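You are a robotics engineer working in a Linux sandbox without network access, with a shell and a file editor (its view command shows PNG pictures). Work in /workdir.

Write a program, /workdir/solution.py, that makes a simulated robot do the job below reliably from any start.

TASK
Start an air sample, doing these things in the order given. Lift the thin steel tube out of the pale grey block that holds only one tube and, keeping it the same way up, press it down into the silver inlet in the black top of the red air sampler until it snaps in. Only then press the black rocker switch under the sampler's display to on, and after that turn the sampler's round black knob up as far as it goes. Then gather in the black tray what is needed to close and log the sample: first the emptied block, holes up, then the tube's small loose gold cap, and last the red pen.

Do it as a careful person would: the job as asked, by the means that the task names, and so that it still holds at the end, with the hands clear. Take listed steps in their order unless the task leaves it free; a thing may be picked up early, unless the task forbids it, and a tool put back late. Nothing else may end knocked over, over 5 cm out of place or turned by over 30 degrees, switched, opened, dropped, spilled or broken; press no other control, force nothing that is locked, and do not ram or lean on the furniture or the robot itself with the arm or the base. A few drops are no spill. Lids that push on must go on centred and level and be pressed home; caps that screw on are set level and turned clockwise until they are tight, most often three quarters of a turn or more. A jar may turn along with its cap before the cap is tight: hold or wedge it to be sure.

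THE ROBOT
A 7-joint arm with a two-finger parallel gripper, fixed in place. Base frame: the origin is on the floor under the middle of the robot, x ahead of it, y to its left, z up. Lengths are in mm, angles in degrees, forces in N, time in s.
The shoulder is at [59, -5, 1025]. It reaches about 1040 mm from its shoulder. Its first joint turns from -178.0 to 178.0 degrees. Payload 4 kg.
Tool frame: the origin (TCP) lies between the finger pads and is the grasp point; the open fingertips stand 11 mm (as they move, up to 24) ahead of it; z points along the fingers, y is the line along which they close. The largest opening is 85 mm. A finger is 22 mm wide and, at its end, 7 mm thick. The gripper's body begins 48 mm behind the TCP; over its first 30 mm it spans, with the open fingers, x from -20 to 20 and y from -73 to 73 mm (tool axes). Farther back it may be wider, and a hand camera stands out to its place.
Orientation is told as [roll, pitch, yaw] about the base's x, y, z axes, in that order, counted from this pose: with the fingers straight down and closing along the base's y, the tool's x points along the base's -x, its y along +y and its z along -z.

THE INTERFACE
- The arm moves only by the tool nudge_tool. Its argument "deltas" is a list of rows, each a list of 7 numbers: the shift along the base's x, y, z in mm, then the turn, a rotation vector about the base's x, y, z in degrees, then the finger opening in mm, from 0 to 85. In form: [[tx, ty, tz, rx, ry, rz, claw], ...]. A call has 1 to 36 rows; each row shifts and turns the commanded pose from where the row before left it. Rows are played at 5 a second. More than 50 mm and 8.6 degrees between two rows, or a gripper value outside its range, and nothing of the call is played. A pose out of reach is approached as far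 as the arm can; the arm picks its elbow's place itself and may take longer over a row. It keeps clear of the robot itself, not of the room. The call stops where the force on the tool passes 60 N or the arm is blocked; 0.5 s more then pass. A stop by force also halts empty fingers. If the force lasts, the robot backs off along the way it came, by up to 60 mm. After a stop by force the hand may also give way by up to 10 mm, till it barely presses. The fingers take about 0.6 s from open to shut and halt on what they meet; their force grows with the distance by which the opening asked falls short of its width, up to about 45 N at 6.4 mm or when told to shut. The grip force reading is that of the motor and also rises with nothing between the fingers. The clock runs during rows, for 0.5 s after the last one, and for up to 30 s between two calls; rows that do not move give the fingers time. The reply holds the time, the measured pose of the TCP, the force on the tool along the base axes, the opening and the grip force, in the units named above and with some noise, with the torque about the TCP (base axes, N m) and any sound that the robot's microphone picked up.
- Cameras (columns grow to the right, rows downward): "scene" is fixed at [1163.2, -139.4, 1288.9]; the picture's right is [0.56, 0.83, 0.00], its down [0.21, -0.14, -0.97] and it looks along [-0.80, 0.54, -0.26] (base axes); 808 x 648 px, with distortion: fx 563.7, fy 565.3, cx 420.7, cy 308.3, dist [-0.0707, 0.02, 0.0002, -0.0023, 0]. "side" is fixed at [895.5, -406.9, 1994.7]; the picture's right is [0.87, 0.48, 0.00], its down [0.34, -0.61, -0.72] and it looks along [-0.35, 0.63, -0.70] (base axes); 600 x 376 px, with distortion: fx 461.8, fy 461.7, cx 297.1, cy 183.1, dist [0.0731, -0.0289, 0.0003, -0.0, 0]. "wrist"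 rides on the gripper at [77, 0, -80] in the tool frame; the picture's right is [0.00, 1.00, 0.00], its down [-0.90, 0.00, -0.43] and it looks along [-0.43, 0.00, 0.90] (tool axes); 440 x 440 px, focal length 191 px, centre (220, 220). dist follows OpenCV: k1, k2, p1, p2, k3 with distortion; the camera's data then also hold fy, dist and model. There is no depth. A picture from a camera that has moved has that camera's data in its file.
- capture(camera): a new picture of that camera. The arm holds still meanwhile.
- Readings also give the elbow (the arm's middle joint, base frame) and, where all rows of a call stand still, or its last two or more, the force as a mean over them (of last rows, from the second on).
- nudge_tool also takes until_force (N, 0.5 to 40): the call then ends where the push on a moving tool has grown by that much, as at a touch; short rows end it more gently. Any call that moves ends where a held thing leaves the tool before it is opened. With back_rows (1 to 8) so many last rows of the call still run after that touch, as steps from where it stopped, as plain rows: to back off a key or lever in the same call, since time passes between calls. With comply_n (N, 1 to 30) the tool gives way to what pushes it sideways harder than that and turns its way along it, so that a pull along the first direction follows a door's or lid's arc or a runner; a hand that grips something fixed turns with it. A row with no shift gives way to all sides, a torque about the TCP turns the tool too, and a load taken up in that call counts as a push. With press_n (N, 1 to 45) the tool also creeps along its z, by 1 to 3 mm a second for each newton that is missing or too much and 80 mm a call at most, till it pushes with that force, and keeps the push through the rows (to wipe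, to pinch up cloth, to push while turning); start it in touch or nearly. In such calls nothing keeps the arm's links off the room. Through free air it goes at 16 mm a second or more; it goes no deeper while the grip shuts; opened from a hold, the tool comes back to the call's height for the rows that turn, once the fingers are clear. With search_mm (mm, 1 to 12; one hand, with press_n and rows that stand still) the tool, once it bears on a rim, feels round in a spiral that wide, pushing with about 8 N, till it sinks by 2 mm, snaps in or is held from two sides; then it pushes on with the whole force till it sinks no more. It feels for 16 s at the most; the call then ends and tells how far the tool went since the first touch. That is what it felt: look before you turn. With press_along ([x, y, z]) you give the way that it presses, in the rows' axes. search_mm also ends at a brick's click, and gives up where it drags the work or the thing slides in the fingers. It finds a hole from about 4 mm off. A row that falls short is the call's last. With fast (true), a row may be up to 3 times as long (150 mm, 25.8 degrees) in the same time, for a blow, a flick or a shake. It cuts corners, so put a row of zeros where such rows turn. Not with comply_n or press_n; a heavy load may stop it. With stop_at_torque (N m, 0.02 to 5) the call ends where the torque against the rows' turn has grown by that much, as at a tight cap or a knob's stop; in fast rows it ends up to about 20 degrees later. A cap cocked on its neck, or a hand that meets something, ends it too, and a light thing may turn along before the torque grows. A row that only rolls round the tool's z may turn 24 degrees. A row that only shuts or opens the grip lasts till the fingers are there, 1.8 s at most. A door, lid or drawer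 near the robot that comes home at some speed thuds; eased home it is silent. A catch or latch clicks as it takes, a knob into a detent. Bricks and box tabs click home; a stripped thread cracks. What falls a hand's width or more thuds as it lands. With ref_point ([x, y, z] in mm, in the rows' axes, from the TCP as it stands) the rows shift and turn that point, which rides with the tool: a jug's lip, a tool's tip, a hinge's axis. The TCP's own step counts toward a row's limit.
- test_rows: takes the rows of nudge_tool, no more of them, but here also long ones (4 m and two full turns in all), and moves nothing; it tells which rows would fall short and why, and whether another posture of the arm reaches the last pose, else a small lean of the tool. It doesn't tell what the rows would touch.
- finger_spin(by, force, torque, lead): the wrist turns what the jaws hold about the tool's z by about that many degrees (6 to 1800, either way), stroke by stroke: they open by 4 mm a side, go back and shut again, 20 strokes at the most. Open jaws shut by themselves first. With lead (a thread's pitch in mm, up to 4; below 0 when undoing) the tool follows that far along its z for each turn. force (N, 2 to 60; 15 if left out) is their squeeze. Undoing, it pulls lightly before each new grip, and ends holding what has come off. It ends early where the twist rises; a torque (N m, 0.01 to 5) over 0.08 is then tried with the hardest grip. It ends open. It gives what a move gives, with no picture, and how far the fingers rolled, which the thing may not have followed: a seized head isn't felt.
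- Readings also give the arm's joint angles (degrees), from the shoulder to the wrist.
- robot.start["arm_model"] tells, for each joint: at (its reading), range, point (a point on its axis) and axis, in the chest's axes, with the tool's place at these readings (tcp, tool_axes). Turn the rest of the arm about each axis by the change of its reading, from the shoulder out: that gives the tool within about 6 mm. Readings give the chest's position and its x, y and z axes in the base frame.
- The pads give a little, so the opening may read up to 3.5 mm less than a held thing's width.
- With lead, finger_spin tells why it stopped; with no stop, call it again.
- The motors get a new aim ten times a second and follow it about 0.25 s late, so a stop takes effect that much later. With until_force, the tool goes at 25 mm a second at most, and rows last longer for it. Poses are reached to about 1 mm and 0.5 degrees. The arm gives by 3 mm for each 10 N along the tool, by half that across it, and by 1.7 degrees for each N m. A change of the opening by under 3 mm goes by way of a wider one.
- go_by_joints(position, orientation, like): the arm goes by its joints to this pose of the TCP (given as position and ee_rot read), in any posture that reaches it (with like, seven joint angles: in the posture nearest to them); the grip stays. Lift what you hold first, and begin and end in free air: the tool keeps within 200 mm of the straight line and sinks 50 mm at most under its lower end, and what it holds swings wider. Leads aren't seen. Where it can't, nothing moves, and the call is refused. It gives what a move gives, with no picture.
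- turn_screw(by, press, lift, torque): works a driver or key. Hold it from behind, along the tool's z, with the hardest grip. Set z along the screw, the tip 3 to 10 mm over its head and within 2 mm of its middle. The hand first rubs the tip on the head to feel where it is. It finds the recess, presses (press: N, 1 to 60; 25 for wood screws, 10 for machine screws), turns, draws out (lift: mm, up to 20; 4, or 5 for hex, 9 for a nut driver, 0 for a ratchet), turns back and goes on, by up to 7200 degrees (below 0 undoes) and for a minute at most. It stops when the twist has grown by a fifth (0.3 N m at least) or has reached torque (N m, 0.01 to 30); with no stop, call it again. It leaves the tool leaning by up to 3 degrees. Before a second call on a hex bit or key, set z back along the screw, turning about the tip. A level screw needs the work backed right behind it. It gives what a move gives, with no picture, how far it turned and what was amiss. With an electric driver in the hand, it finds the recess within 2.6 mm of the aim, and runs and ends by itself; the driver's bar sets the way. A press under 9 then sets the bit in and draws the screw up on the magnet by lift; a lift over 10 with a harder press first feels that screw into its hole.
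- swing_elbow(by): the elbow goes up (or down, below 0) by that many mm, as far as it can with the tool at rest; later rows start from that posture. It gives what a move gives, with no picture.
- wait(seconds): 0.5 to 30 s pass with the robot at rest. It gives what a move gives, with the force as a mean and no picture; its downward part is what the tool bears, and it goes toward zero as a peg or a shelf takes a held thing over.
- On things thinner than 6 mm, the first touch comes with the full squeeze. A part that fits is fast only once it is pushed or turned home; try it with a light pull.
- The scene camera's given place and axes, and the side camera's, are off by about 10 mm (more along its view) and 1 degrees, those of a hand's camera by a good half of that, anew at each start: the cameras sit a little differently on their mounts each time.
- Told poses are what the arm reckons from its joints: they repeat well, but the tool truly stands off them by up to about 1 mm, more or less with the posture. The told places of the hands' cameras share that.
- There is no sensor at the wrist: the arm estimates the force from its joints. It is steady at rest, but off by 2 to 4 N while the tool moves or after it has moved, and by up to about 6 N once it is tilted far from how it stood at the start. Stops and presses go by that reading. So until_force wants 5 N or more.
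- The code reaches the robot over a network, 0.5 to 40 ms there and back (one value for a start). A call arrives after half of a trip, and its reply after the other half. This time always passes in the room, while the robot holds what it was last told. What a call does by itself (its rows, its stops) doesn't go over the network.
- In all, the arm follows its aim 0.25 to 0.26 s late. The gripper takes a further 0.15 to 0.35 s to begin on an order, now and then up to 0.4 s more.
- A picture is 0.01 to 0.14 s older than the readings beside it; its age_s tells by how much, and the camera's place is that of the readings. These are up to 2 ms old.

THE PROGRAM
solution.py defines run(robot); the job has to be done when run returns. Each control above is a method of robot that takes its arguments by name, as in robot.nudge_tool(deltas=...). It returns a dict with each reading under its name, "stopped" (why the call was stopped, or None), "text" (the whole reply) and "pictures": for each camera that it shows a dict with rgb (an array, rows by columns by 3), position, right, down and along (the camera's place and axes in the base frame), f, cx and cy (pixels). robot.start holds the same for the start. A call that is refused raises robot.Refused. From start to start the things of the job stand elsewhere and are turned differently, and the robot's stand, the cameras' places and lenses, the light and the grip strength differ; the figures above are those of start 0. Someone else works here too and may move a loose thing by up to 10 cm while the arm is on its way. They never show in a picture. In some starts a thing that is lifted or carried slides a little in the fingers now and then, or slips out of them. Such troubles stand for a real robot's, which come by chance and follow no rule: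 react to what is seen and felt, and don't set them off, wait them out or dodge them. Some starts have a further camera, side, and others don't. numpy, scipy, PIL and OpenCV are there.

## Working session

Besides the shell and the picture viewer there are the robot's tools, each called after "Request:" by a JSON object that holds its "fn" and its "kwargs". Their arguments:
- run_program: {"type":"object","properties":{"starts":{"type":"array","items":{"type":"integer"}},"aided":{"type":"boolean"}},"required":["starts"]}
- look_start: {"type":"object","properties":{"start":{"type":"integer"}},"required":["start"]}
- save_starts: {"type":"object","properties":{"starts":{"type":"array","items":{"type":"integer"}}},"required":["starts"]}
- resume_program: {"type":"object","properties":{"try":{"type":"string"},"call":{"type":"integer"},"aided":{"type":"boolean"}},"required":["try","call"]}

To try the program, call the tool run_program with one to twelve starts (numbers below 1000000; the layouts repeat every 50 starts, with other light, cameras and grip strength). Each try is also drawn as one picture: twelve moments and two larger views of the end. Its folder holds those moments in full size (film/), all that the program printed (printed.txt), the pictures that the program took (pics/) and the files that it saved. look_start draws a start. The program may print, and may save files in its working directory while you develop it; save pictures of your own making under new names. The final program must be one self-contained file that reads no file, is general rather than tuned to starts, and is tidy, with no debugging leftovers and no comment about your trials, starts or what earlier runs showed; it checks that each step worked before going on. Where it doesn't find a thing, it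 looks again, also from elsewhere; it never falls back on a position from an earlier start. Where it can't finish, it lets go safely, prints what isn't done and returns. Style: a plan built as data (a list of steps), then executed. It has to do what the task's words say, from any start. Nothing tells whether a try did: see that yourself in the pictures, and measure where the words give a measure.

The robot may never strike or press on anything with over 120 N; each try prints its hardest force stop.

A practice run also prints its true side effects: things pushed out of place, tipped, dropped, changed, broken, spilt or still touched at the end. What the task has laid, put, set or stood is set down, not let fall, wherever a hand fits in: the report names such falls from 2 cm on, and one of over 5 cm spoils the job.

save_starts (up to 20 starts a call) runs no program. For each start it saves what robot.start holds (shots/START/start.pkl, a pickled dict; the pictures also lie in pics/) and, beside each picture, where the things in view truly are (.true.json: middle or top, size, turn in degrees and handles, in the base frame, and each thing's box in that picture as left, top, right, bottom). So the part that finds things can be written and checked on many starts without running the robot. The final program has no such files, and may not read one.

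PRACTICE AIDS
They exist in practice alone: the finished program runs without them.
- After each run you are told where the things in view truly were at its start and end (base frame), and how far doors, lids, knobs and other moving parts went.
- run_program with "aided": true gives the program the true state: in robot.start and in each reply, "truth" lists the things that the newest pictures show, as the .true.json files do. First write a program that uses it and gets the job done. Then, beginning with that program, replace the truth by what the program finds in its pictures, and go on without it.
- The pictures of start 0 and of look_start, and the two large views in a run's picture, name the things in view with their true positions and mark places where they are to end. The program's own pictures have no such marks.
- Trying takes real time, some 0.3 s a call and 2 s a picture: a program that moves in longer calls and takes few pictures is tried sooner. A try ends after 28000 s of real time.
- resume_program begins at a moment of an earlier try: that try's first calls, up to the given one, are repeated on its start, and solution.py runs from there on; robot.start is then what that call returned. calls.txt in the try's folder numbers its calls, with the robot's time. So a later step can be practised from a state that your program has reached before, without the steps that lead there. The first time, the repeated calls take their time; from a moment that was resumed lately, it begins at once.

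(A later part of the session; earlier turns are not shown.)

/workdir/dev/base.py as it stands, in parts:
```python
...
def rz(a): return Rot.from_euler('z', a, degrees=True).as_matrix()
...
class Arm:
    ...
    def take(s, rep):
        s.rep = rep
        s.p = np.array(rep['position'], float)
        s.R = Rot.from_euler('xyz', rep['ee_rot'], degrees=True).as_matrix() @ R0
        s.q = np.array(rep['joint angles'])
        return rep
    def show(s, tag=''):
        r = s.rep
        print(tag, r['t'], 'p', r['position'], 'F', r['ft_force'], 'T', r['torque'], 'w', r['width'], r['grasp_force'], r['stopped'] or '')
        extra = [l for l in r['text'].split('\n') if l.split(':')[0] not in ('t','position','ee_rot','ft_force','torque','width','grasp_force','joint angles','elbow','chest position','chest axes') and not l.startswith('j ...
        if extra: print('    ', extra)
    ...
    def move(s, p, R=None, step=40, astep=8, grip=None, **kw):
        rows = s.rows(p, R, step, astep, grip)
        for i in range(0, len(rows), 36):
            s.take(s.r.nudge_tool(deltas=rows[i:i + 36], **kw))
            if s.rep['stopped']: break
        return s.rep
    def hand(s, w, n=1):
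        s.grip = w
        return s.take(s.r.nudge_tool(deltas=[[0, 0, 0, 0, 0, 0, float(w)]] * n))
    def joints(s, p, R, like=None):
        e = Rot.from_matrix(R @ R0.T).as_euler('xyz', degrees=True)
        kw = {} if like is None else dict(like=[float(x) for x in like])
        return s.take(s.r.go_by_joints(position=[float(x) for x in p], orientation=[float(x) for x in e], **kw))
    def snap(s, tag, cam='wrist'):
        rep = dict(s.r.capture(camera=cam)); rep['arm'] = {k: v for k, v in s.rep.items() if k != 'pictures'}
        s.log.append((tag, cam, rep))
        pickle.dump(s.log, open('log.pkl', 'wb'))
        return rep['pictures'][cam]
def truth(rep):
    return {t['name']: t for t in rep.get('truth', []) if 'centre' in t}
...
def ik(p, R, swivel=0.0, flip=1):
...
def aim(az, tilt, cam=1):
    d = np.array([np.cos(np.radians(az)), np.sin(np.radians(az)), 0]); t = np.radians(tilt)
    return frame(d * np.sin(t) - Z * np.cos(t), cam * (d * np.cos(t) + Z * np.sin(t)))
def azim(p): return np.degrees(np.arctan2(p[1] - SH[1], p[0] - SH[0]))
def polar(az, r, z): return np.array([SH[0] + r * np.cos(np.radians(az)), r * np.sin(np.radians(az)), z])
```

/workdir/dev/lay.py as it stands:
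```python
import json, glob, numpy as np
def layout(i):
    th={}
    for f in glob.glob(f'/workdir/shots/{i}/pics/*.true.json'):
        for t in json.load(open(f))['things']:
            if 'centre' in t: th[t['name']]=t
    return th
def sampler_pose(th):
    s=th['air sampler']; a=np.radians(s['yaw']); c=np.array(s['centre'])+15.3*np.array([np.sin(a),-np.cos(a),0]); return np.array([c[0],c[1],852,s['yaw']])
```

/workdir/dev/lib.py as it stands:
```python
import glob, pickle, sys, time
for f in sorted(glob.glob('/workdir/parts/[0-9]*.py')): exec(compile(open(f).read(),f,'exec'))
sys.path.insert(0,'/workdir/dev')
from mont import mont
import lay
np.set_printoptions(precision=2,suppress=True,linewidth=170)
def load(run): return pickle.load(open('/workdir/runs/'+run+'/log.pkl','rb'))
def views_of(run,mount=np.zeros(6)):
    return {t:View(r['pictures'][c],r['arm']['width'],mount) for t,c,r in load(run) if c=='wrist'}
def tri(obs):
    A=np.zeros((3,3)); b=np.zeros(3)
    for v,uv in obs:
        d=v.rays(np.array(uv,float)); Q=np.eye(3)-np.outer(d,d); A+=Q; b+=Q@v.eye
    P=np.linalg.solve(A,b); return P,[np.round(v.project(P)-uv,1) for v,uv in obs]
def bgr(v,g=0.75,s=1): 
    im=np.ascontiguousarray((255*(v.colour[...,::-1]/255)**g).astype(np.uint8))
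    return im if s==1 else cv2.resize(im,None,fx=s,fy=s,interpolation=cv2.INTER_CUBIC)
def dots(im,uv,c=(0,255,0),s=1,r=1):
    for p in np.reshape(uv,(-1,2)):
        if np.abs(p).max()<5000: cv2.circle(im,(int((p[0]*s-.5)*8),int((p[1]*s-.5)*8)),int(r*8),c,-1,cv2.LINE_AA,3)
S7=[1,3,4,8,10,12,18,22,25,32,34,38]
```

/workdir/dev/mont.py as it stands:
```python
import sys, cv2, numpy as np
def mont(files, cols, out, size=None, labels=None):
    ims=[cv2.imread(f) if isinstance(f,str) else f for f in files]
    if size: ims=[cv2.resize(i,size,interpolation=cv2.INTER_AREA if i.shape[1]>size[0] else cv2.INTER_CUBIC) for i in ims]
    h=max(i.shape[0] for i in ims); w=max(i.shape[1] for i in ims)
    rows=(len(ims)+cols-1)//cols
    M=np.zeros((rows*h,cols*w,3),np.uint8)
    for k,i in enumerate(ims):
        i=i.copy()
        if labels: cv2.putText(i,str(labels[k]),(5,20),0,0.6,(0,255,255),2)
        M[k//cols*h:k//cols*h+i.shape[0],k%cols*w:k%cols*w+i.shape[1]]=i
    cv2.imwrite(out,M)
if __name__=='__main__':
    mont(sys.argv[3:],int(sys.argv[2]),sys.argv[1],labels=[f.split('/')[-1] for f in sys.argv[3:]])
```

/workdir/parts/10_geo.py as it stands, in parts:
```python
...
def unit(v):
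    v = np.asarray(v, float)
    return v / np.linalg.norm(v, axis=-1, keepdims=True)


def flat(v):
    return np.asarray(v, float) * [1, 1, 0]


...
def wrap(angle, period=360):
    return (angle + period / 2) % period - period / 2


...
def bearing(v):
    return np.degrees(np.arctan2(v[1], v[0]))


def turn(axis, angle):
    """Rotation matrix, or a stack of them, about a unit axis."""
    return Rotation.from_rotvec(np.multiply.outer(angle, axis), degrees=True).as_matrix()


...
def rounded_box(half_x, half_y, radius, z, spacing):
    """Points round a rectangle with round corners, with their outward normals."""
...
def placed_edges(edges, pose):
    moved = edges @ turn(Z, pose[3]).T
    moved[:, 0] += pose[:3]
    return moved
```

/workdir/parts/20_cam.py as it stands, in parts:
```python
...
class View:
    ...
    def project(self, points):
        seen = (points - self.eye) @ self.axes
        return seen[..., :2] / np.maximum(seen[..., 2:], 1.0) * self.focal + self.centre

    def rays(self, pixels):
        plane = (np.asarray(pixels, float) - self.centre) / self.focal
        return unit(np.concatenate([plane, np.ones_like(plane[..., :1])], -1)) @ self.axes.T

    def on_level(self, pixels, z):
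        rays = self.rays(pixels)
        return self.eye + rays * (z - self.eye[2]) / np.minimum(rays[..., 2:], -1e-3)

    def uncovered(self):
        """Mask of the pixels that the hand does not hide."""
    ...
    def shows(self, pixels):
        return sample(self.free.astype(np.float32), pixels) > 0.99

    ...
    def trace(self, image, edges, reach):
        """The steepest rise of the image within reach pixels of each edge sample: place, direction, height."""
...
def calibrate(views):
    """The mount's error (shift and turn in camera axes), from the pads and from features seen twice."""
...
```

View /workdir/dev/a.png

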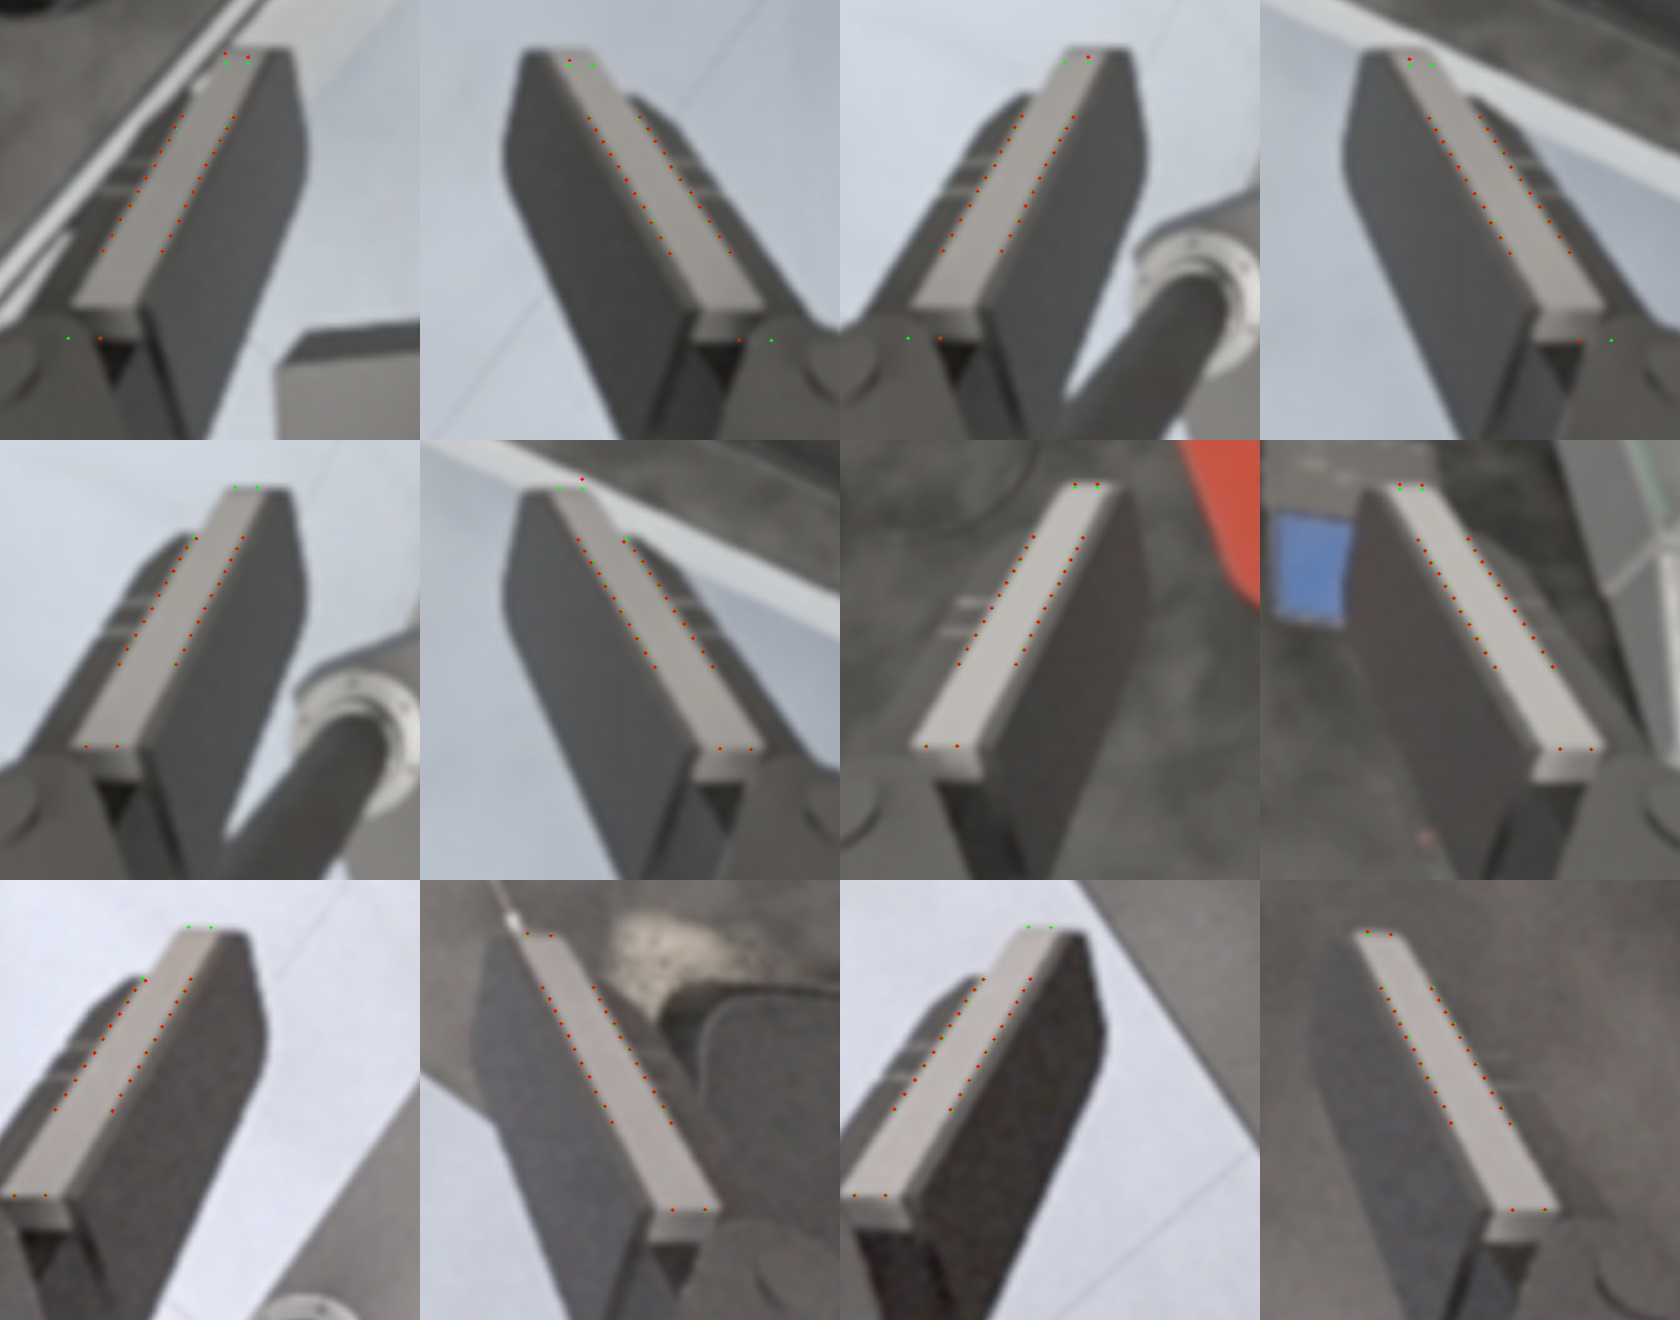

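```bash
cd /workdir && cat > dev/t10.py <<'E'
exec(open('dev/lib.py').read())
V=views_of('006_start25'); m=calibrate(list(V.values())); print(m)
for v in V.values(): v.free=v.uncovered()
P0,N0=rounded_box(99.2,69.7,24,0,8)
def red(v): return v.colour[...,0]-v.colour[...,1:].max(2)
def model(pose,eye):
    e=(eye-pose[:3])@turn(Z,pose[3]); T=np.cross(Z,N0)
    E=np.vstack([np.stack([P0+Z*z,T,np.tile(s*Z,(len(P0),1))],1) for z,s in ((127.5,1),(291.7,-1))])
    vis=np.tile(np.sum(unit(flat(e-P0))*N0,1)>0.3,2)
    return placed_edges(E,pose),vis
x=np.array([671.3,150.8,93])
for reach in (8,4,2):
    M=[]
    for v in V.values():
        E,vis=model(np.r_[x[:2],852,x[2]],v.eye); px,n,pk=v.trace(red(v),E,reach); M.append((v,px,n,vis&(pk>12)&v.shows(px)))
    r=least_squares(lambda y:np.concatenate([np.sum((v.project(model(np.r_[y[:2],852,y[2]],v.eye)[0][:,0])-px)*n,1)[ok] for v,px,n,ok in M]),x,loss='cauchy',f_scale=.7); x=r.x; print(x,np.median(np.abs(r.fun)))
pose=np.r_[x[:2],852,x[2]]; loc=lambda P:(P-pose[:3])@turn(Z,pose[3])
k=440/600
P,e=tri([(V['l0'],np.array([276.5,294])*k),(V['l1'],np.array([279,320])*k),(V['l2'],np.array([277,889])*k-[0,440]),(V['l3'],np.array([270,918])*k-[0,440])]); print(loc(P),e)
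# leg axis: planes through the bright line in each view
lines={'l0':[(283,210),(277,290)],'l1':[(236,230),(277,316)],'l2':[(330,222),(280,288)],'l3':[(284,190),(271,315)]}
Ns=[];b=[]
for t,(p,q) in lines.items():
    v=V[t]; n=unit(np.cross(v.rays(np.array(p)*k),v.rays(np.array(q)*k))); Ns.append(n); b.append(n@v.eye)
Ns=np.array(Ns); b=np.array(b)
for z in (862,880,900,930):
    xy=np.linalg.lstsq(Ns[:,:2],b-Ns[:,2]*z,rcond=None)[0]; print(loc(np.r_[xy,z]), Ns@np.r_[xy,z]-b)
print(loc(V['l3'].on_level(np.array([[225,190],[388,202]])*k,856)))
for t in ('l3','l1'):
  print(loc(np.array([tri([(V['l3'],np.array([85,183])*k),(V['l0'],np.array([125,205])*k)])[0]])))
E
python dev/t10.py; python - <<'E'
import pickle
L=pickle.load(open('/workdir/runs/006_start25/log.pkl','rb'))
for t in L[1][2]['truth']: print(t)
E
```

```text
[ 2.35 -5.49 -0.87 -0.55 -0.52 -0.42]
[669.92 150.59  93.56] 0.3544582282732246
[669.93 150.68  93.56] 0.3350664325824485
[669.84 150.82  93.62] 0.35310763455631
[20.34 89.2   7.88] [array([-0.6, -1.6]), array([1.2, 0.4]), array([-0. , -0.2]), array([0.2, 1. ])]
[19.02 79.9  10.  ] [ 0.4  -0.03  0.   -0.37]
[15.59 62.83 28.  ] [-0.04  0.17  0.25 -0.38]
[11.79 43.86 48.  ] [-0.52  0.4   0.53 -0.39]
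[ 6.07 15.41 78.  ] [-1.24  0.74  0.95 -0.4 ]
[[ 70.2  -45.76   4.  ]
 [-79.22 -27.98   4.  ]]
[[87.16 69.17 98.05]]
[[87.16 69.17 98.05]]
{'name': 'air sampler', 'centre': [656.0, 150.0, 1025.0], 'size': [198.0, 169.0, 346.0], 'yaw': 93.0, 'tilt': 0, 'foot_top_z': [852.0, 1198.0]}
{'name': 'sampler switch', 'centre': [749.0, 105.0, 1026.0], 'moves': 'turns', 'axis': [0.05, -1.0, 0.0], 'pivot': [747.0, 105.0, 1026.0], 'now': -11.0, 'shut_open': [-11.0, 11.0]}
{'name': 'flow knob', 'centre': [748.0, 195.0, 1026.0], 'handles': [[749.0, 195.0, 1026.0]], 'moves': 'turns', 'axis': [-1.0, -0.05, 0.0], 'pivot': [739.0, 194.0, 1026.0], 'now': -0.0, 'shut_open': [0.0, 180.0]}
{'name': 'tube block', 'centre': [436.0, 444.0, 867.0], 'size': [130.0, 42.0, 30.0], 'yaw': 18.0, 'tilt': 0, 'foot_top_z': [852.0, 882.0]}
{'name': 'black tray', 'top': [425.0, -228.0, 854.0], 'size': [220.0, 150.0], 'yaw': -58.0}
{'name': 'tube cap', 'centre': [450.0, 180.0, 858.0], 'size': [13.0, 11.0, 12.0], 'yaw': -90.0, 'tilt': 0, 'foot_top_z': [852.0, 864.0]}
{'name': 'pen', 'centre': [444.0, 58.0, 857.0], 'size': [142.0, 12.0, 10.0], 'yaw': -119.0, 'tilt': 0, 'foot_top_z': [852.0, 862.0]}
{'name': 'sorbent tube', 'centre': [396.0, 431.0, 905.0], 'size': [11.0, 10.0, 95.0], 'yaw': 18.0, 'tilt': 0, 'foot_top_z': [858.0, 953.0]}
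{'name': 'petri dish', 'centre': [640.0, -140.0, 859.0], 'size': [88.0, 88.0, 14.0], 'yaw': -90.0, 'tilt': 0, 'foot_top_z': [852.0, 866.0]}
{'name': 'ink pad', 'centre': [820.0, -80.0, 860.0], 'size': [110.0, 144.0, 16.0], 'yaw': -90.0, 'tilt': 0, 'foot_top_z': [852.0, 868.0]}
{'name': 'black tray', 'centre': [425.0, -228.0, 877.0], 'size': [260.0, 190.0, 50.0], 'yaw': -58.0, 'tilt': 0, 'foot_top_z': [852.0, 902.0]}
```

```bash
cd /workdir && cat > dev/e5.py <<'E'
def run(robot):
    a = Arm(robot); T = truth(robot.start)
    S = np.array(T['air sampler']['centre'])
    n = -unit(T['flow knob']['axis']); ex = np.cross(Z, n)
    C = S + n * 15.3; C[2] = 852
    p, R = polar(0, 350, 1230), aim(0, 30)
    a.move(polar(azim(a.p), 310, 1140))
    a.joints(p, R, ik(p, R)); a.snap('h')
    az = np.degrees(np.arctan2(n[1], n[0])) - 13
    d = np.array([np.cos(np.radians(az)), np.sin(np.radians(az)), 0])
    G = C - d * 74 + Z * 26
    R = aim(az, 55)
    a.move(G - R[:, 2] * 90, R, grip=45); a.hand(45); a.snap('pre'); print(a.q)
    a.move(G, R, step=8, until_force=8); a.show('in'); a.snap('in')
    a.hand(0, 2); a.show('grip'); a.snap('grip')
    p0, R0_ = a.p.copy(), a.R.copy()
    for k in range(1, 7):
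        Q = rz(-4 * k); p = C + Q @ (p0 - C) - n * 5 * k
        a.move(p, Q @ R0_, step=2.5, astep=1); a.show('drag'); a.snap('d%d' % k)
        print(truth(a.log[-1][2]).get('air sampler'))
    a.hand(45, 2); a.show('open')
    a.move(a.p - a.R[:, 2] * 90); a.snap('out'); print(truth(a.log[-1][2]).get('air sampler'))
E
cat dev/base.py dev/e5.py > solution.py
```

```text
(no output)
```

Request:
{"fn": "run_program", "kwargs": {"starts": [25], "aided": true}}

```text
start 25: the program ran to its end; ended at 33 s after 25 calls; force stops 0; side effects: sampler knob was not taken as far as it goes; picture: runs/008_start25/film.png
truly, at the start (base frame, mm): air sampler middle [656.0, 150.0, 1025.0], turned 93.0 degrees; sampler switch middle [749.0, 105.0, 1026.0], turned to -11.0 degrees (shut -11.0, open 11.0); flow knob middle [748.0, 195.0, 1026.0], turned to -0.0 degrees (shut 0.0, open 180.0); tube block middle [436.0, 444.0, 867.0], turned 18.0 degrees; black tray top [425.0, -228.0, 854.0], turned -58.0 degrees; tube cap middle [450.0, 180.0, 858.0], turned -90.0 degrees; pen middle [444.0, 58.0, 857.0], turned -119.0 degrees; black tray middle [425.0, -228.0, 877.0], turned -58.0 degrees; petri dish middle [640.0, -140.0, 859.0], turned -90.0 degrees; ink pad middle [820.0, -80.0, 860.0], turned -90.0 degrees; lab balance tare button middle [761.0, -380.0, 913.0], slid to -0.0 (shut 0.0, open 2.0)
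truly, at the end (base frame, mm): air sampler middle [635.0, 162.0, 1025.0], turned 80.0 degrees; sampler switch middle [717.0, 97.0, 1026.0], turned to -11.0 degrees (shut -11.0, open 11.0); flow knob middle [735.0, 186.0, 1026.0], turned to 0.0 degrees (shut 0.0, open 180.0); tube block middle [436.0, 444.0, 867.0], turned 18.0 degrees; black tray top [425.0, -228.0, 854.0], turned -58.0 degrees; tube cap middle [450.0, 180.0, 858.0], turned -90.0 degrees; pen middle [444.0, 58.0, 857.0], turned -119.0 degrees; sorbent tube middle [396.0, 431.0, 905.0], turned 18.0 degrees; petri dish middle [640.0, -140.0, 859.0], turned -90.0 degrees; probe line middle [792.0, 536.0, 857.0]; ink pad middle [820.0, -80.0, 860.0], turned -90.0 degrees; sampling probe middle [710.0, 704.0, 869.0], turned -90.0 degrees
truly, parts that move: sampler switch turns from -11 (shut) to 11 (open) degrees: -11 at the start, -11 to -11 on the way, -11 at the end; flow knob turns from 0 (shut) to 180 (open) degrees: -0 at the start, -0 to -0 on the way, 0 at the end; lab balance tare button slides from 0 (shut) to 2 (open) mm: -0 at the start, -0 to -0 on the way, -0 at the end
[  11.6   37.1  -47.2  129.5  106.5   70.9 -145.5]
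in 19.2 p [599.4, 163.6, 877.5] F [-0.9, -1.5, 2.2] T [0.37, 0.28, 0.18] w 45.2 0.2 
grip 20.7 p [599.0, 163.1, 877.6] F [-2.0, -4.6, 2.0] T [0.01, 0.05, 0.68] w 12.0 26.8 
     ['mean force: [-1.46, -2.11, 1.96]']
drag 22.1 p [598.2, 164.6, 877.5] F [6.9, -7.2, 0.2] T [0.04, 0.33, 0.77] w 13.1 26.5 
{'name': 'air sampler', 'centre': [655.0, 151.0, 1025.0], 'size': [198.0, 169.0, 346.0], 'yaw': 92.0, 'tilt': 0, 'foot_top_z': [852.0, 1198.0]}
drag 23.6 p [589.7, 177.2, 877.5] F [4.4, -3.5, 3.0] T [0.21, 0.89, 0.86] w 12.3 26.9 
{'name': 'air sampler', 'centre': [646.0, 157.0, 1025.0], 'size': [198.0, 169.0, 346.0], 'yaw': 86.0, 'tilt': 0, 'foot_top_z': [852.0, 1198.0]}
drag 25.1 p [589.4, 177.4, 877.5] F [8.4, -2.0, 4.0] T [0.16, 0.46, 0.83] w 13.7 26.5 
{'name': 'air sampler', 'centre': [646.0, 157.0, 1025.0], 'size': [198.0, 169.0, 346.0], 'yaw': 86.0, 'tilt': 0, 'foot_top_z': [852.0, 1198.0]}
drag 26.6 p [588.0, 178.1, 877.6] F [13.8, -3.4, 1.9] T [-0.17, 0.56, 0.62] w 15.2 26.8 
{'name': 'air sampler', 'centre': [644.0, 157.0, 1025.0], 'size': [198.0, 169.0, 346.0], 'yaw': 85.0, 'tilt': 0, 'foot_top_z': [852.0, 1198.0]}
drag 28.0 p [581.8, 183.9, 877.4] F [9.8, -8.0, 1.0] T [0.08, 0.44, 0.84] w 15.2 26.8 
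{'name': 'air sampler', 'centre': [638.0, 160.0, 1025.0], 'size': [198.0, 169.0, 346.0], 'yaw': 82.0, 'tilt': 0, 'foot_top_z': [852.0, 1198.0]}
drag 29.5 p [580.0, 188.3, 877.4] F [9.0, -9.8, 0.9] T [0.02, 0.67, 0.79] w 16.0 27.3 
{'name': 'air sampler', 'centre': [635.0, 162.0, 1025.0], 'size': [198.0, 169.0, 346.0], 'yaw': 80.0, 'tilt': 0, 'foot_top_z': [852.0, 1198.0]}
open 31.4 p [579.8, 188.7, 877.3] F [0.5, -1.3, 1.5] T [0.44, 0.15, 0.13] w 44.8 0.1 
     ['mean force: [1.4, -2.07, 1.87]']
{'name': 'air sampler', 'centre': [635.0, 162.0, 1025.0], 'size': [198.0, 169.0, 346.0], 'yaw': 80.0, 'tilt': 0, 'foot_top_z': [852.0, 1198.0]}
```

```bash
cd /workdir && cat dev/e2.py | head -40; cat runs/005_start0/calls.txt | cut -c1-150 | head -40; grep -n "" runs/005_start0/printed.txt | head -40
```

```text
def tell(a, *names):
    T = truth(a.log[-1][2])
    for n in names:
        if n in T: print('   TRUE', n, {k: T[n][k] for k in ('centre', 'tilt', 'yaw', 'now') if k in T[n]})
def run(robot):
    a = Arm(robot); T = truth(robot.start)
    S = np.array(T['air sampler']['centre']); B = np.array(T['tube block']['centre'])
    n = -unit(T['flow knob']['axis']); ex = np.cross(Z, n)
    inlet = S + n * 15.5; inlet[2] = 1198
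    p, R = polar(0, 400, 1230), aim(0, 30)
    a.joints(p, R, ik(p, R))
    az = azim(B)
    a.move(polar(az, 500, 1150), aim(az, 45))
    a.move(polar(az, 560, 1000), aim(az, 70)); a.snap('b')
    tube = np.array(truth(a.log[-1][2])['sorbent tube']['centre']); tube[2] = 922
    R = aim(azim(tube), 70); g = tube - R[:, 2] * 6
    a.move(g - R[:, 2] * 40, R, grip=40); a.move(g, R); a.move(g, R); a.show('at tube'); a.snap('g0')
    a.hand(0, 2); a.show('gripped'); a.snap('g1'); tell(a, 'sorbent tube', 'tube block')
    a.move(g + Z * 50, R, step=10); a.show('lifted'); a.snap('g2'); tell(a, 'sorbent tube', 'tube block')
    a.move(polar(az, 550, 1300), aim(az, 70)); a.show('up')
    R = aim(azim(inlet), 70); g = inlet + Z * 64 - R[:, 2] * 6; d = unit(R[:, 2] * [1, 1, 0])
    a.move(g + Z * 30 - d * 130, R); a.snap('i0'); tell(a, 'sorbent tube')
    a.move(g + Z * 20 - d * 40 + R[:, 1] * 60, R); a.snap('i1')
    a.move(g + Z * 10, R); a.move(g + Z * 10, R); a.show('over'); a.snap('i2'); a.snap('i2s', 'scene'); tell(a, 'sorbent tube')
    print(inlet)
    for k in range(12):
        a.take(robot.nudge_tool(deltas=[[0, 0, -1.5, 0, 0, 0, 0]] * 2)); a.show('down')
        if a.rep['ft_force'][2] > 25: break
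    a.snap('i3'); a.snap('i3s', 'scene'); tell(a, 'sorbent tube', 'air sampler')
    for k in range(5):
        a.take(robot.nudge_tool(deltas=[[0, 0, 1.2, 0, 0, 0, 0]] * 2)); a.show('pull')
        if a.rep['ft_force'][2] < -6: break
    a.snap('i4'); tell(a, 'sorbent tube', 'air sampler')
    a.hand(50); a.move(a.p - d * 80); a.snap('i5'); tell(a, 'sorbent tube', 'air sampler')
    K = np.array(T['flow knob']['centre']); W = np.array(T['sampler switch']['centre'])
    R = frame(-n - Z * 0.3, Z)
    a.move((K + W) / 2 + n * 120 + Z * 250, R, grip=0)
    a.move(W + n * 60, R); a.snap('s0')
    a.move(W + Z * 8 + n * 8 - R[:, 2] * 24 , R); a.show('pre')
    for k in range(8):
1 9.4 s go_by_joints
2 13.3 s nudge_tool
3 17.8 s nudge_tool
4 17.8 s capture
5 19.2 s nudge_tool
6 20.1 s nudge_tool
7 20.8 s nudge_tool
8 20.9 s capture
9 22.2 s nudge_tool
10 22.2 s capture
11 24.2 s nudge_tool
12 24.3 s capture
13 27.6 s nudge_tool
14 29.8 s nudge_tool
15 29.9 s capture
16 31.8 s nudge_tool
17 31.8 s capture
18 32.8 s nudge_tool
19 34.2 s nudge_tool
20 34.3 s capture
21 34.3 s capture
22 35.3 s nudge_tool
23 36.2 s nudge_tool
24 37.1 s nudge_tool
25 38.1 s nudge_tool
26 39.0 s nudge_tool
27 40.0 s nudge_tool
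28 40.9 s nudge_tool
29 41.8 s nudge_tool
30 42.8 s nudge_tool
31 43.7 s nudge_tool
32 44.6 s nudge_tool
33 45.6 s nudge_tool
34 45.6 s capture
35 45.6 s capture
36 46.6 s nudge_tool
37 47.5 s nudge_tool
38 48.5 s nudge_tool
39 49.4 s nudge_tool
40 50.3 s nudge_tool
1:at tube 20.8 p [315.5, 658.4, 923.8] F [2.8, -1.8, 2.7] T [-0.43, 0.05, 0.24] w 40.3 0.1 
2:gripped 22.2 p [314.8, 659.1, 924.0] F [3.1, -2.2, 2.4] T [-0.21, 0.01, 0.39] w 5.9 42.4 
3:     ['mean force: [3.09, -2.08, 2.29]']
4:   TRUE sorbent tube {'centre': [316.0, 665.0, 905.0], 'tilt': 0, 'yaw': -103.0}
5:   TRUE tube block {'centre': [307.0, 624.0, 867.0], 'tilt': 0, 'yaw': -103.0}
6:lifted 24.2 p [314.3, 660.0, 974.7] F [1.9, -1.8, 1.7] T [-0.25, 0.09, 0.33] w 5.9 42.7 
7:   TRUE sorbent tube {'centre': [316.0, 666.0, 956.0], 'tilt': 1, 'yaw': -103.0}
8:   TRUE tube block {'centre': [307.0, 624.0, 867.0], 'tilt': 0, 'yaw': -103.0}
9:up 27.6 p [263.0, 510.8, 1298.4] F [2.7, -1.6, 1.9] T [-0.25, 0.19, 0.25] w 5.9 43.0 
10:   TRUE sorbent tube {'centre': [457.0, 549.0, 1277.0], 'tilt': 1, 'yaw': -118.0}
11:over 34.2 p [531.5, 649.0, 1272.8] F [0.2, -1.1, 2.2] T [-0.37, 0.18, 0.05] w 5.9 42.5 
12:   TRUE sorbent tube {'centre': [534.0, 654.0, 1254.0], 'tilt': 0, 'yaw': -118.0}
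13:[ 535.40459141  652.54519448 1198.        ]
14:down 35.3 p [531.1, 648.7, 1270.8] F [0.9, -1.3, 3.6] T [-0.49, 0.34, 0.25] w 5.9 42.9 
15:down 36.2 p [531.2, 648.9, 1268.0] F [0.3, -1.7, 3.4] T [-0.33, 0.32, 0.23] w 5.9 42.8 
16:down 37.1 p [531.3, 648.8, 1264.3] F [0.9, -1.8, 3.8] T [-0.39, 0.19, 0.33] w 5.9 43.4 
17:down 38.1 p [532.0, 648.0, 1264.2] F [0.1, -1.3, 5.6] T [-0.47, 0.22, 0.2] w 5.9 42.1 
18:     ['heard: snap']
19:down 39.0 p [532.3, 647.5, 1264.3] F [1.3, -2.5, 9.2] T [-0.54, 0.38, 0.3] w 5.9 42.1 
20:down 40.0 p [532.2, 647.4, 1264.4] F [1.1, -1.1, 11.8] T [-0.73, 0.36, 0.15] w 5.9 42.6 
21:down 40.9 p [532.1, 647.3, 1264.4] F [2.8, -0.4, 13.9] T [-0.64, 0.42, 0.38] w 5.9 42.8 
22:down 41.8 p [532.1, 647.2, 1264.4] F [3.2, 0.6, 15.9] T [-0.59, 0.43, 0.35] w 5.9 43.0 
23:down 42.8 p [532.0, 647.1, 1264.4] F [3.1, 1.9, 18.0] T [-0.54, 0.45, 0.07] w 5.9 43.2 
24:down 43.7 p [531.9, 647.0, 1264.3] F [3.2, 2.2, 20.3] T [-0.63, 0.39, 0.11] w 5.9 42.7 
25:down 44.6 p [531.6, 646.9, 1264.3] F [2.7, 2.5, 22.7] T [-0.61, 0.35, 0.06] w 5.9 42.9 
26:down 45.6 p [531.4, 646.5, 1264.3] F [2.5, 2.9, 24.5] T [-0.45, 0.34, 0.0] w 5.9 42.5 
27:   TRUE sorbent tube {'centre': [535.0, 652.0, 1246.0], 'tilt': 1, 'yaw': -118.0}
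28:   TRUE air sampler {'centre': [541.0, 667.0, 1025.0], 'tilt': 0, 'yaw': -21.0}
29:pull 46.6 p [531.8, 647.2, 1264.3] F [3.0, 1.4, 23.1] T [-0.42, 0.37, 0.28] w 5.9 43.0 
30:pull 47.5 p [531.7, 647.1, 1264.3] F [3.4, 1.6, 21.3] T [-0.41, 0.43, 0.31] w 5.9 42.9 
31:pull 48.5 p [531.8, 647.3, 1264.3] F [3.3, 1.0, 19.6] T [-0.47, 0.46, 0.22] w 5.9 42.6 
32:pull 49.4 p [531.9, 647.4, 1264.3] F [2.3, -0.6, 16.8] T [-0.39, 0.35, 0.29] w 5.9 42.6 
33:pull 50.3 p [532.0, 647.5, 1264.3] F [2.7, -1.2, 14.8] T [-0.41, 0.23, 0.33] w 5.9 42.7 
34:   TRUE sorbent tube {'centre': [535.0, 653.0, 1246.0], 'tilt': 0, 'yaw': -118.0}
35:   TRUE air sampler {'centre': [541.0, 667.0, 1025.0], 'tilt': 0, 'yaw': -21.0}
36:   TRUE sorbent tube {'centre': [535.0, 653.0, 1246.0], 'tilt': 0, 'yaw': -118.0}
37:   TRUE air sampler {'centre': [541.0, 667.0, 1025.0], 'tilt': 0, 'yaw': -21.0}
38:pre 58.4 p [450.2, 570.5, 1040.8] F [1.7, -2.5, 1.6] T [-0.12, -0.04, 0.34] w 0.0 35.9 
39:push 59.3 p [450.2, 571.5, 1041.5] F [-0.8, -5.0, 3.1] T [-0.25, 0.07, 0.11] w 0.0 34.6 
40:7.489096263127209 4.951635773416618
```

```bash
cd /workdir && cat > dev/e6.py <<'E'
def run(robot):
    a = Arm(robot); a.grip = 0
    p0 = a.p.copy(); side = a.R[:, 1]; last = p0.copy()
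    for off in (9, 7, 5.5, 4.5, 3.5, 2.5, 1.5, 0):
        p = p0 + side * off
        d = p - a.p
        a.take(robot.nudge_tool(deltas=[[*map(float, d), 0, 0, 0, 0]]))
        a.take(robot.nudge_tool(deltas=[[0, 0, -1.5, 0, 0, 0, 0]] * 14, until_force=7)); a.show('off %s' % off)
        print('  rel', (a.p - p0) @ side)
        a.snap('x'); print('  ', truth(a.log[-1][2]).get('sorbent tube'))
        if 'snap' in a.rep['text']: break
        a.take(robot.nudge_tool(deltas=[[0, 0, 8, 0, 0, 0, 0]]))
    a.take(robot.wait(seconds=1)); a.show('rest')
    a.take(robot.nudge_tool(deltas=[[0, 0, 1.0, 0, 0, 0, 0]] * 25, until_force=6)); a.show('pull')
    a.snap('x'); print('  ', truth(a.log[-1][2]).get('sorbent tube'), truth(a.log[-1][2]).get('air sampler'))
    a.take(robot.wait(seconds=1)); a.show('rest')
    a.hand(50); a.snap('x'); print('  ', truth(a.log[-1][2]).get('sorbent tube'))
E
cat dev/base.py dev/e6.py > solution.py
```

```text
(no output)
```

Request:
{"fn": "resume_program", "kwargs": {"try": "005_start0", "call": 19, "aided": true}}

```text
start 0: the program ran to its end; ended at 66 s after 25 calls; force stops 0; side effects: sampler knob was not taken as far as it goes; picture: runs/009_start0/film.png
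truly, at the start (base frame, mm): air sampler middle [541.0, 667.0, 1025.0], turned -21.0 degrees; sampler switch middle [461.0, 600.0, 1026.0], turned to -11.0 degrees (shut -11.0, open 11.0); flow knob middle [544.0, 565.0, 1026.0], turned to -0.0 degrees (shut 0.0, open 180.0); tube block middle [307.0, 624.0, 867.0], turned -103.0 degrees; black tray top [587.0, 211.0, 854.0], turned -56.0 degrees; tube cap middle [297.0, 481.0, 858.0], turned -45.0 degrees; pen middle [364.0, 320.0, 857.0], turned 51.0 degrees; black tray middle [587.0, 211.0, 877.0], turned -56.0 degrees
truly, at the end (base frame, mm): air sampler middle [541.0, 667.0, 1025.0], turned -21.0 degrees; sampler switch middle [461.0, 600.0, 1026.0], turned to -11.0 degrees (shut -11.0, open 11.0); flow knob middle [544.0, 565.0, 1026.0], turned to 0.0 degrees (shut 0.0, open 180.0); tube block middle [307.0, 624.0, 867.0], turned -103.0 degrees; black tray top [587.0, 211.0, 854.0], turned -56.0 degrees; tube cap middle [297.0, 481.0, 858.0], turned -45.0 degrees; pen middle [364.0, 320.0, 857.0], turned 51.0 degrees; sorbent tube middle [537.0, 652.0, 1245.0], turned -112.0 degrees
truly, parts that move: sampler switch turns from -11 (shut) to 11 (open) degrees: -11 at the start, -11 to -11 on the way, -11 at the end; flow knob turns from 0 (shut) to 180 (open) degrees: -0 at the start, -0 to -0 on the way, 0 at the end; record drawer slides from 0 (shut) to 360 (open) mm: 0 at the start, 0 to 0 on the way, 0 at the end
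F [2.5, -2.3, 3.7] T [-0.42, 0.36, 0.65] w 5.9 42.9 stopped in row 12: the force on the tool changed by as much as was asked; the commanded pose now lies on the row's line, as far along as the tool got
     ["stopped in row 12: the force on the tool changed by as much as was asked; the commanded pose now lies on the row's line, as far along as the tool got"]
  rel 5.373473974403044
   {'name': 'sorbent tube', 'centre': [539.0, 650.0, 1246.0], 'size': [11.0, 10.0, 95.0], 'yaw': -117.0, 'tilt': 1, 'foot_top_z': [1198.0, 1293.0]}
off 4.5 51.4 p [534.6, 646.0, 1263.8] F [1.5, -1.7, 4.5] T [-0.54, 0.27, 0.25] w 5.9 42.4 stopped in row 11: the force on the tool changed by as much as was asked; the commanded pose now lies on the row's line, as far along as the tool got
     ["stopped in row 11: the force on the tool changed by as much as was asked; the commanded pose now lies on the row's line, as far along as the tool got"]
  rel 4.270246155589353
   {'name': 'sorbent tube', 'centre': [538.0, 651.0, 1246.0], 'size': [11.0, 10.0, 95.0], 'yaw': -117.0, 'tilt': 1, 'foot_top_z': [1198.0, 1293.0]}
off 3.5 55.9 p [532.8, 647.4, 1264.2] F [-0.1, -0.1, 3.7] T [-0.4, 0.21, -0.01] w 5.9 42.7 stopped in row 12: the force on the tool changed by as much as was asked; the commanded pose now lies on the row's line, as far along as the tool got
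     ['heard: snap', "stopped in row 12: the force on the tool changed by as much as was asked; the commanded pose now lies on the row's line, as far along as the tool got"]
  rel 1.9912499033567739
   {'name': 'sorbent tube', 'centre': [536.0, 652.0, 1246.0], 'size': [11.0, 10.0, 95.0], 'yaw': -117.0, 'tilt': 0, 'foot_top_z': [1198.0, 1293.0]}
rest 57.5 p [532.4, 647.5, 1264.4] F [-1.4, 0.8, 3.7] T [-0.31, 0.18, -0.07] w 5.9 42.8 
     ['mean force: [-1.36, 0.57, 3.83]']
pull 63.0 p [534.3, 647.2, 1288.4] F [0.2, -0.4, 0.6] T [-0.22, -0.05, 0.01] w 5.9 42.8 
     ['heard: pop']
   {'name': 'sorbent tube', 'centre': [537.0, 652.0, 1270.0], 'size': [11.0, 10.0, 95.0], 'yaw': -117.0, 'tilt': 0, 'foot_top_z': [1223.0, 1318.0]} {'name': 'air sampler', 'centre': [541.0, 667.0, 1025.0], 'size': [198.0, 169.0, 346.0], 'yaw': -21.0, 'tilt': 0, 'foot_top_z': [852.0, 1198.0]}
rest 64.6 p [534.4, 647.1, 1288.2] F [0.3, -0.9, 1.3] T [-0.35, 0.04, 0.0] w 5.9 42.5 
     ['mean force: [0.04, -0.93, 1.36]']
   {'name': 'sorbent tube', 'centre': [537.0, 652.0, 1245.0], 'size': [11.0, 10.0, 95.0], 'yaw': -112.0, 'tilt': 0, 'foot_top_z': [1198.0, 1293.0]}
```

```bash
cd /workdir && cat > dev/t11.py <<'E'
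exec(open('dev/lib.py').read())
M=pickle.load(open('dev/m7.pkl','rb')); ims=[];lab=[]
for s in S7:
    V=views_of(f'007_start{s}',M[s][1]); T=lay.layout(s); c=np.array(T['tube cap']['centre'])+Z*6
    row=[]
    for k in ('ov35','ov70','s0','c0','p0','t0'):
        v=V[k]; uv=v.project(c); r=12
        im=np.pad(v.colour,((r,r),(r,r),(0,0))); x,y=np.clip(uv.astype(int),0,439)
        ims.append(cv2.resize(im[y:y+2*r,x:x+2*r,::-1].astype(np.uint8),(130,130),interpolation=cv2.INTER_NEAREST)); lab.append('')
        if v.shows(uv[None])[0]: row.append(f"{k}:{v.colour[y,x].astype(int)}")
    print(s,*row,np.median(V['c0'].colour[50:250,100:340].reshape(-1,3),0).astype(int))
mont(ims,12,'dev/a.png')
print('layout: tube r, sampler r, gamma, tray r, cap r, pen r | dist to sampler axis: block, cap, pen, tray | pen-cap')
for i in range(40):
    T=lay.layout(i); S=lay.sampler_pose(T); g=lambda n:np.array(T[n]['centre']) if n in T else np.full(3,np.nan); r=lambda p:np.hypot(p[0]-60,p[1]); d=lambda p:np.hypot(*(p-S[:3])[:2])
    print(i,*[f'{x:5.0f}' for x in (r(g('sorbent tube')),r(S),wrap(S[3]-90-bearing(S[:3]-[60,0,0])),r(g('black tray')),r(g('tube cap')),r(g('pen')),d(g('tube block')),d(g('tube cap')),d(g('pen')),d(g('black tray')),np.linalg.norm(g('pen')-g('tube cap')))],end=' |' if i%2==0 else '\n')
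E
python dev/t11.py
```

```text
1 ov35:[164 140  84] ov70:[170 141  84] c0:[245 207 103] p0:[254 254 254] t0:[175 148  74] [59 57 53]
3 ov35:[208 173 101] ov70:[224 186 111] c0:[254 225 115] p0:[253 247 175] [71 68 63]
4 ov35:[176 144  79] ov70:[204 165  90] c0:[225 176  78] p0:[138 103  43] [61 55 46]
8 ov35:[116  95  55] ov70:[134 113  68] c0:[183 152  76] p0:[130  99  45] [49 47 44]
10 ov35:[190 161  97] ov70:[206 174 107] c0:[249 232 142] p0:[239 235 165] [69 65 62]
12 ov35:[135 117  69] ov70:[175 147  87] c0:[202 172  86] p0:[133 111  53] [47 46 44]
18 ov35:[243 218 138] ov70:[247 218 133] c0:[243 205 105] p0:[116  92  43] [66 65 62]
22 ov35:[120 101  58] ov70:[148 111  66] s0:[204 170  85] c0:[225 184  89] p0:[125  98  43] [54 52 48]
25 ov35:[253 249 160] ov70:[154 116  67] c0:[254 222 118] p0:[211 170  84] [67 62 59]
32 ov35:[243 228 144] ov70:[155 118  69] c0:[235 207 111] p0:[229 229 211] t0:[145 118  59] [60 58 55]
34 ov35:[180 157  93] ov70:[100  65  37] c0:[171 144  69] p0:[223 224 222] t0:[155 129  62] [48 48 45]
38 ov35:[253 248 155] ov70:[158 131  73] c0:[231 194  94] p0:[176 142  65] [61 58 52]
layout: tube r, sampler r, gamma, tray r, cap r, pen r | dist to sampler axis: block, cap, pen, tray | pen-cap
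0   nan   808  -165   568   536   441   230   294   374   445   174 |1   nan   803    54   543   536   599   344   284   205   413   119
2   nan   785  -128   505   509   525   427   313   261   586   125 |3   nan   693     6   459   509   510   398   220   185   373    80
4   nan   639    16   525   489   416   265   207   230   384    97 |5   nan   740    40   414   464   349   417   305   393   523   170
6   nan   720   -95   466   509   525   342   277   198   425   122 |7   nan   754   134   553   489   504   265   290   250   547    94
8   nan   740  -127   507   576   510   358   198   242   406    70 |9   nan   636   125   431   464   370   265   195   268   414   103
10   nan   695   -45   462   509   514   313   195   262   447   212 |11   nan   852  -170   483   554   466   301   308   399   511   162
12   nan   700  -124   530   489   435   387   248   266   426   135 |13   nan   683    61   620   554   459   406   200   226   398   135
14   nan   602   -21   492   464   372   364   221   238   416   124 |15   nan   827    72   504   576   597   332   273   251   512   175
16   nan   746   174   610   509   393   195   253   354   568   147 |17   nan   729    82   588   509   398   301   267   347   541   114
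18   nan   636    67   515   442   332   341   199   362   574   223 |19   nan   689   -93   439   464   413   289   241   326   520   214
20   nan   698  -115   407   490   441   330   258   258   442   117 |21   nan   718   -51   596   509   380   373   229   376   555   242
22   nan   725  -111   570   554   447   311   194   280   534   147 |23   nan   785   -73   514   554   481   315   256   304   453   106
24   nan   803  -109   603   576   483   185   244   324   602   146 |25   nan   630   -11   430   430   388   376   223   245   452   122
26   nan   664    79   604   489   381   187   188   285   517   135 |27   nan   772  -147   468   489   459   335   290   316   510    89
28   nan   622   -88   507   475   394   356   160   232   451   119 |29   nan   656   -36   490   464   468   313   226   275   490   267
30   nan   632   -77   433   496   406   438   190   228   394   120 |31   nan   742    23   565   509   518   387   268   227   497    82
32   nan   674    87   389   430   528   368   256   203   430   203 |33   nan   691   -72   451   509   426   367   208   265   448   112
34   nan   707  -177   450   475   569   425   270   147   365   125 |35   nan   751   -87   526   509   439   199   263   313   515   114
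36   nan   807  -130   616   554   565   265   293   242   571   135 |37   nan   605  -180   504   496   331   382   170   306   445   273
38   nan   699   -40   433   430   361   478   292   338   455    98 |39   nan   749    61   440   475   484   405   284   277   448   126
```

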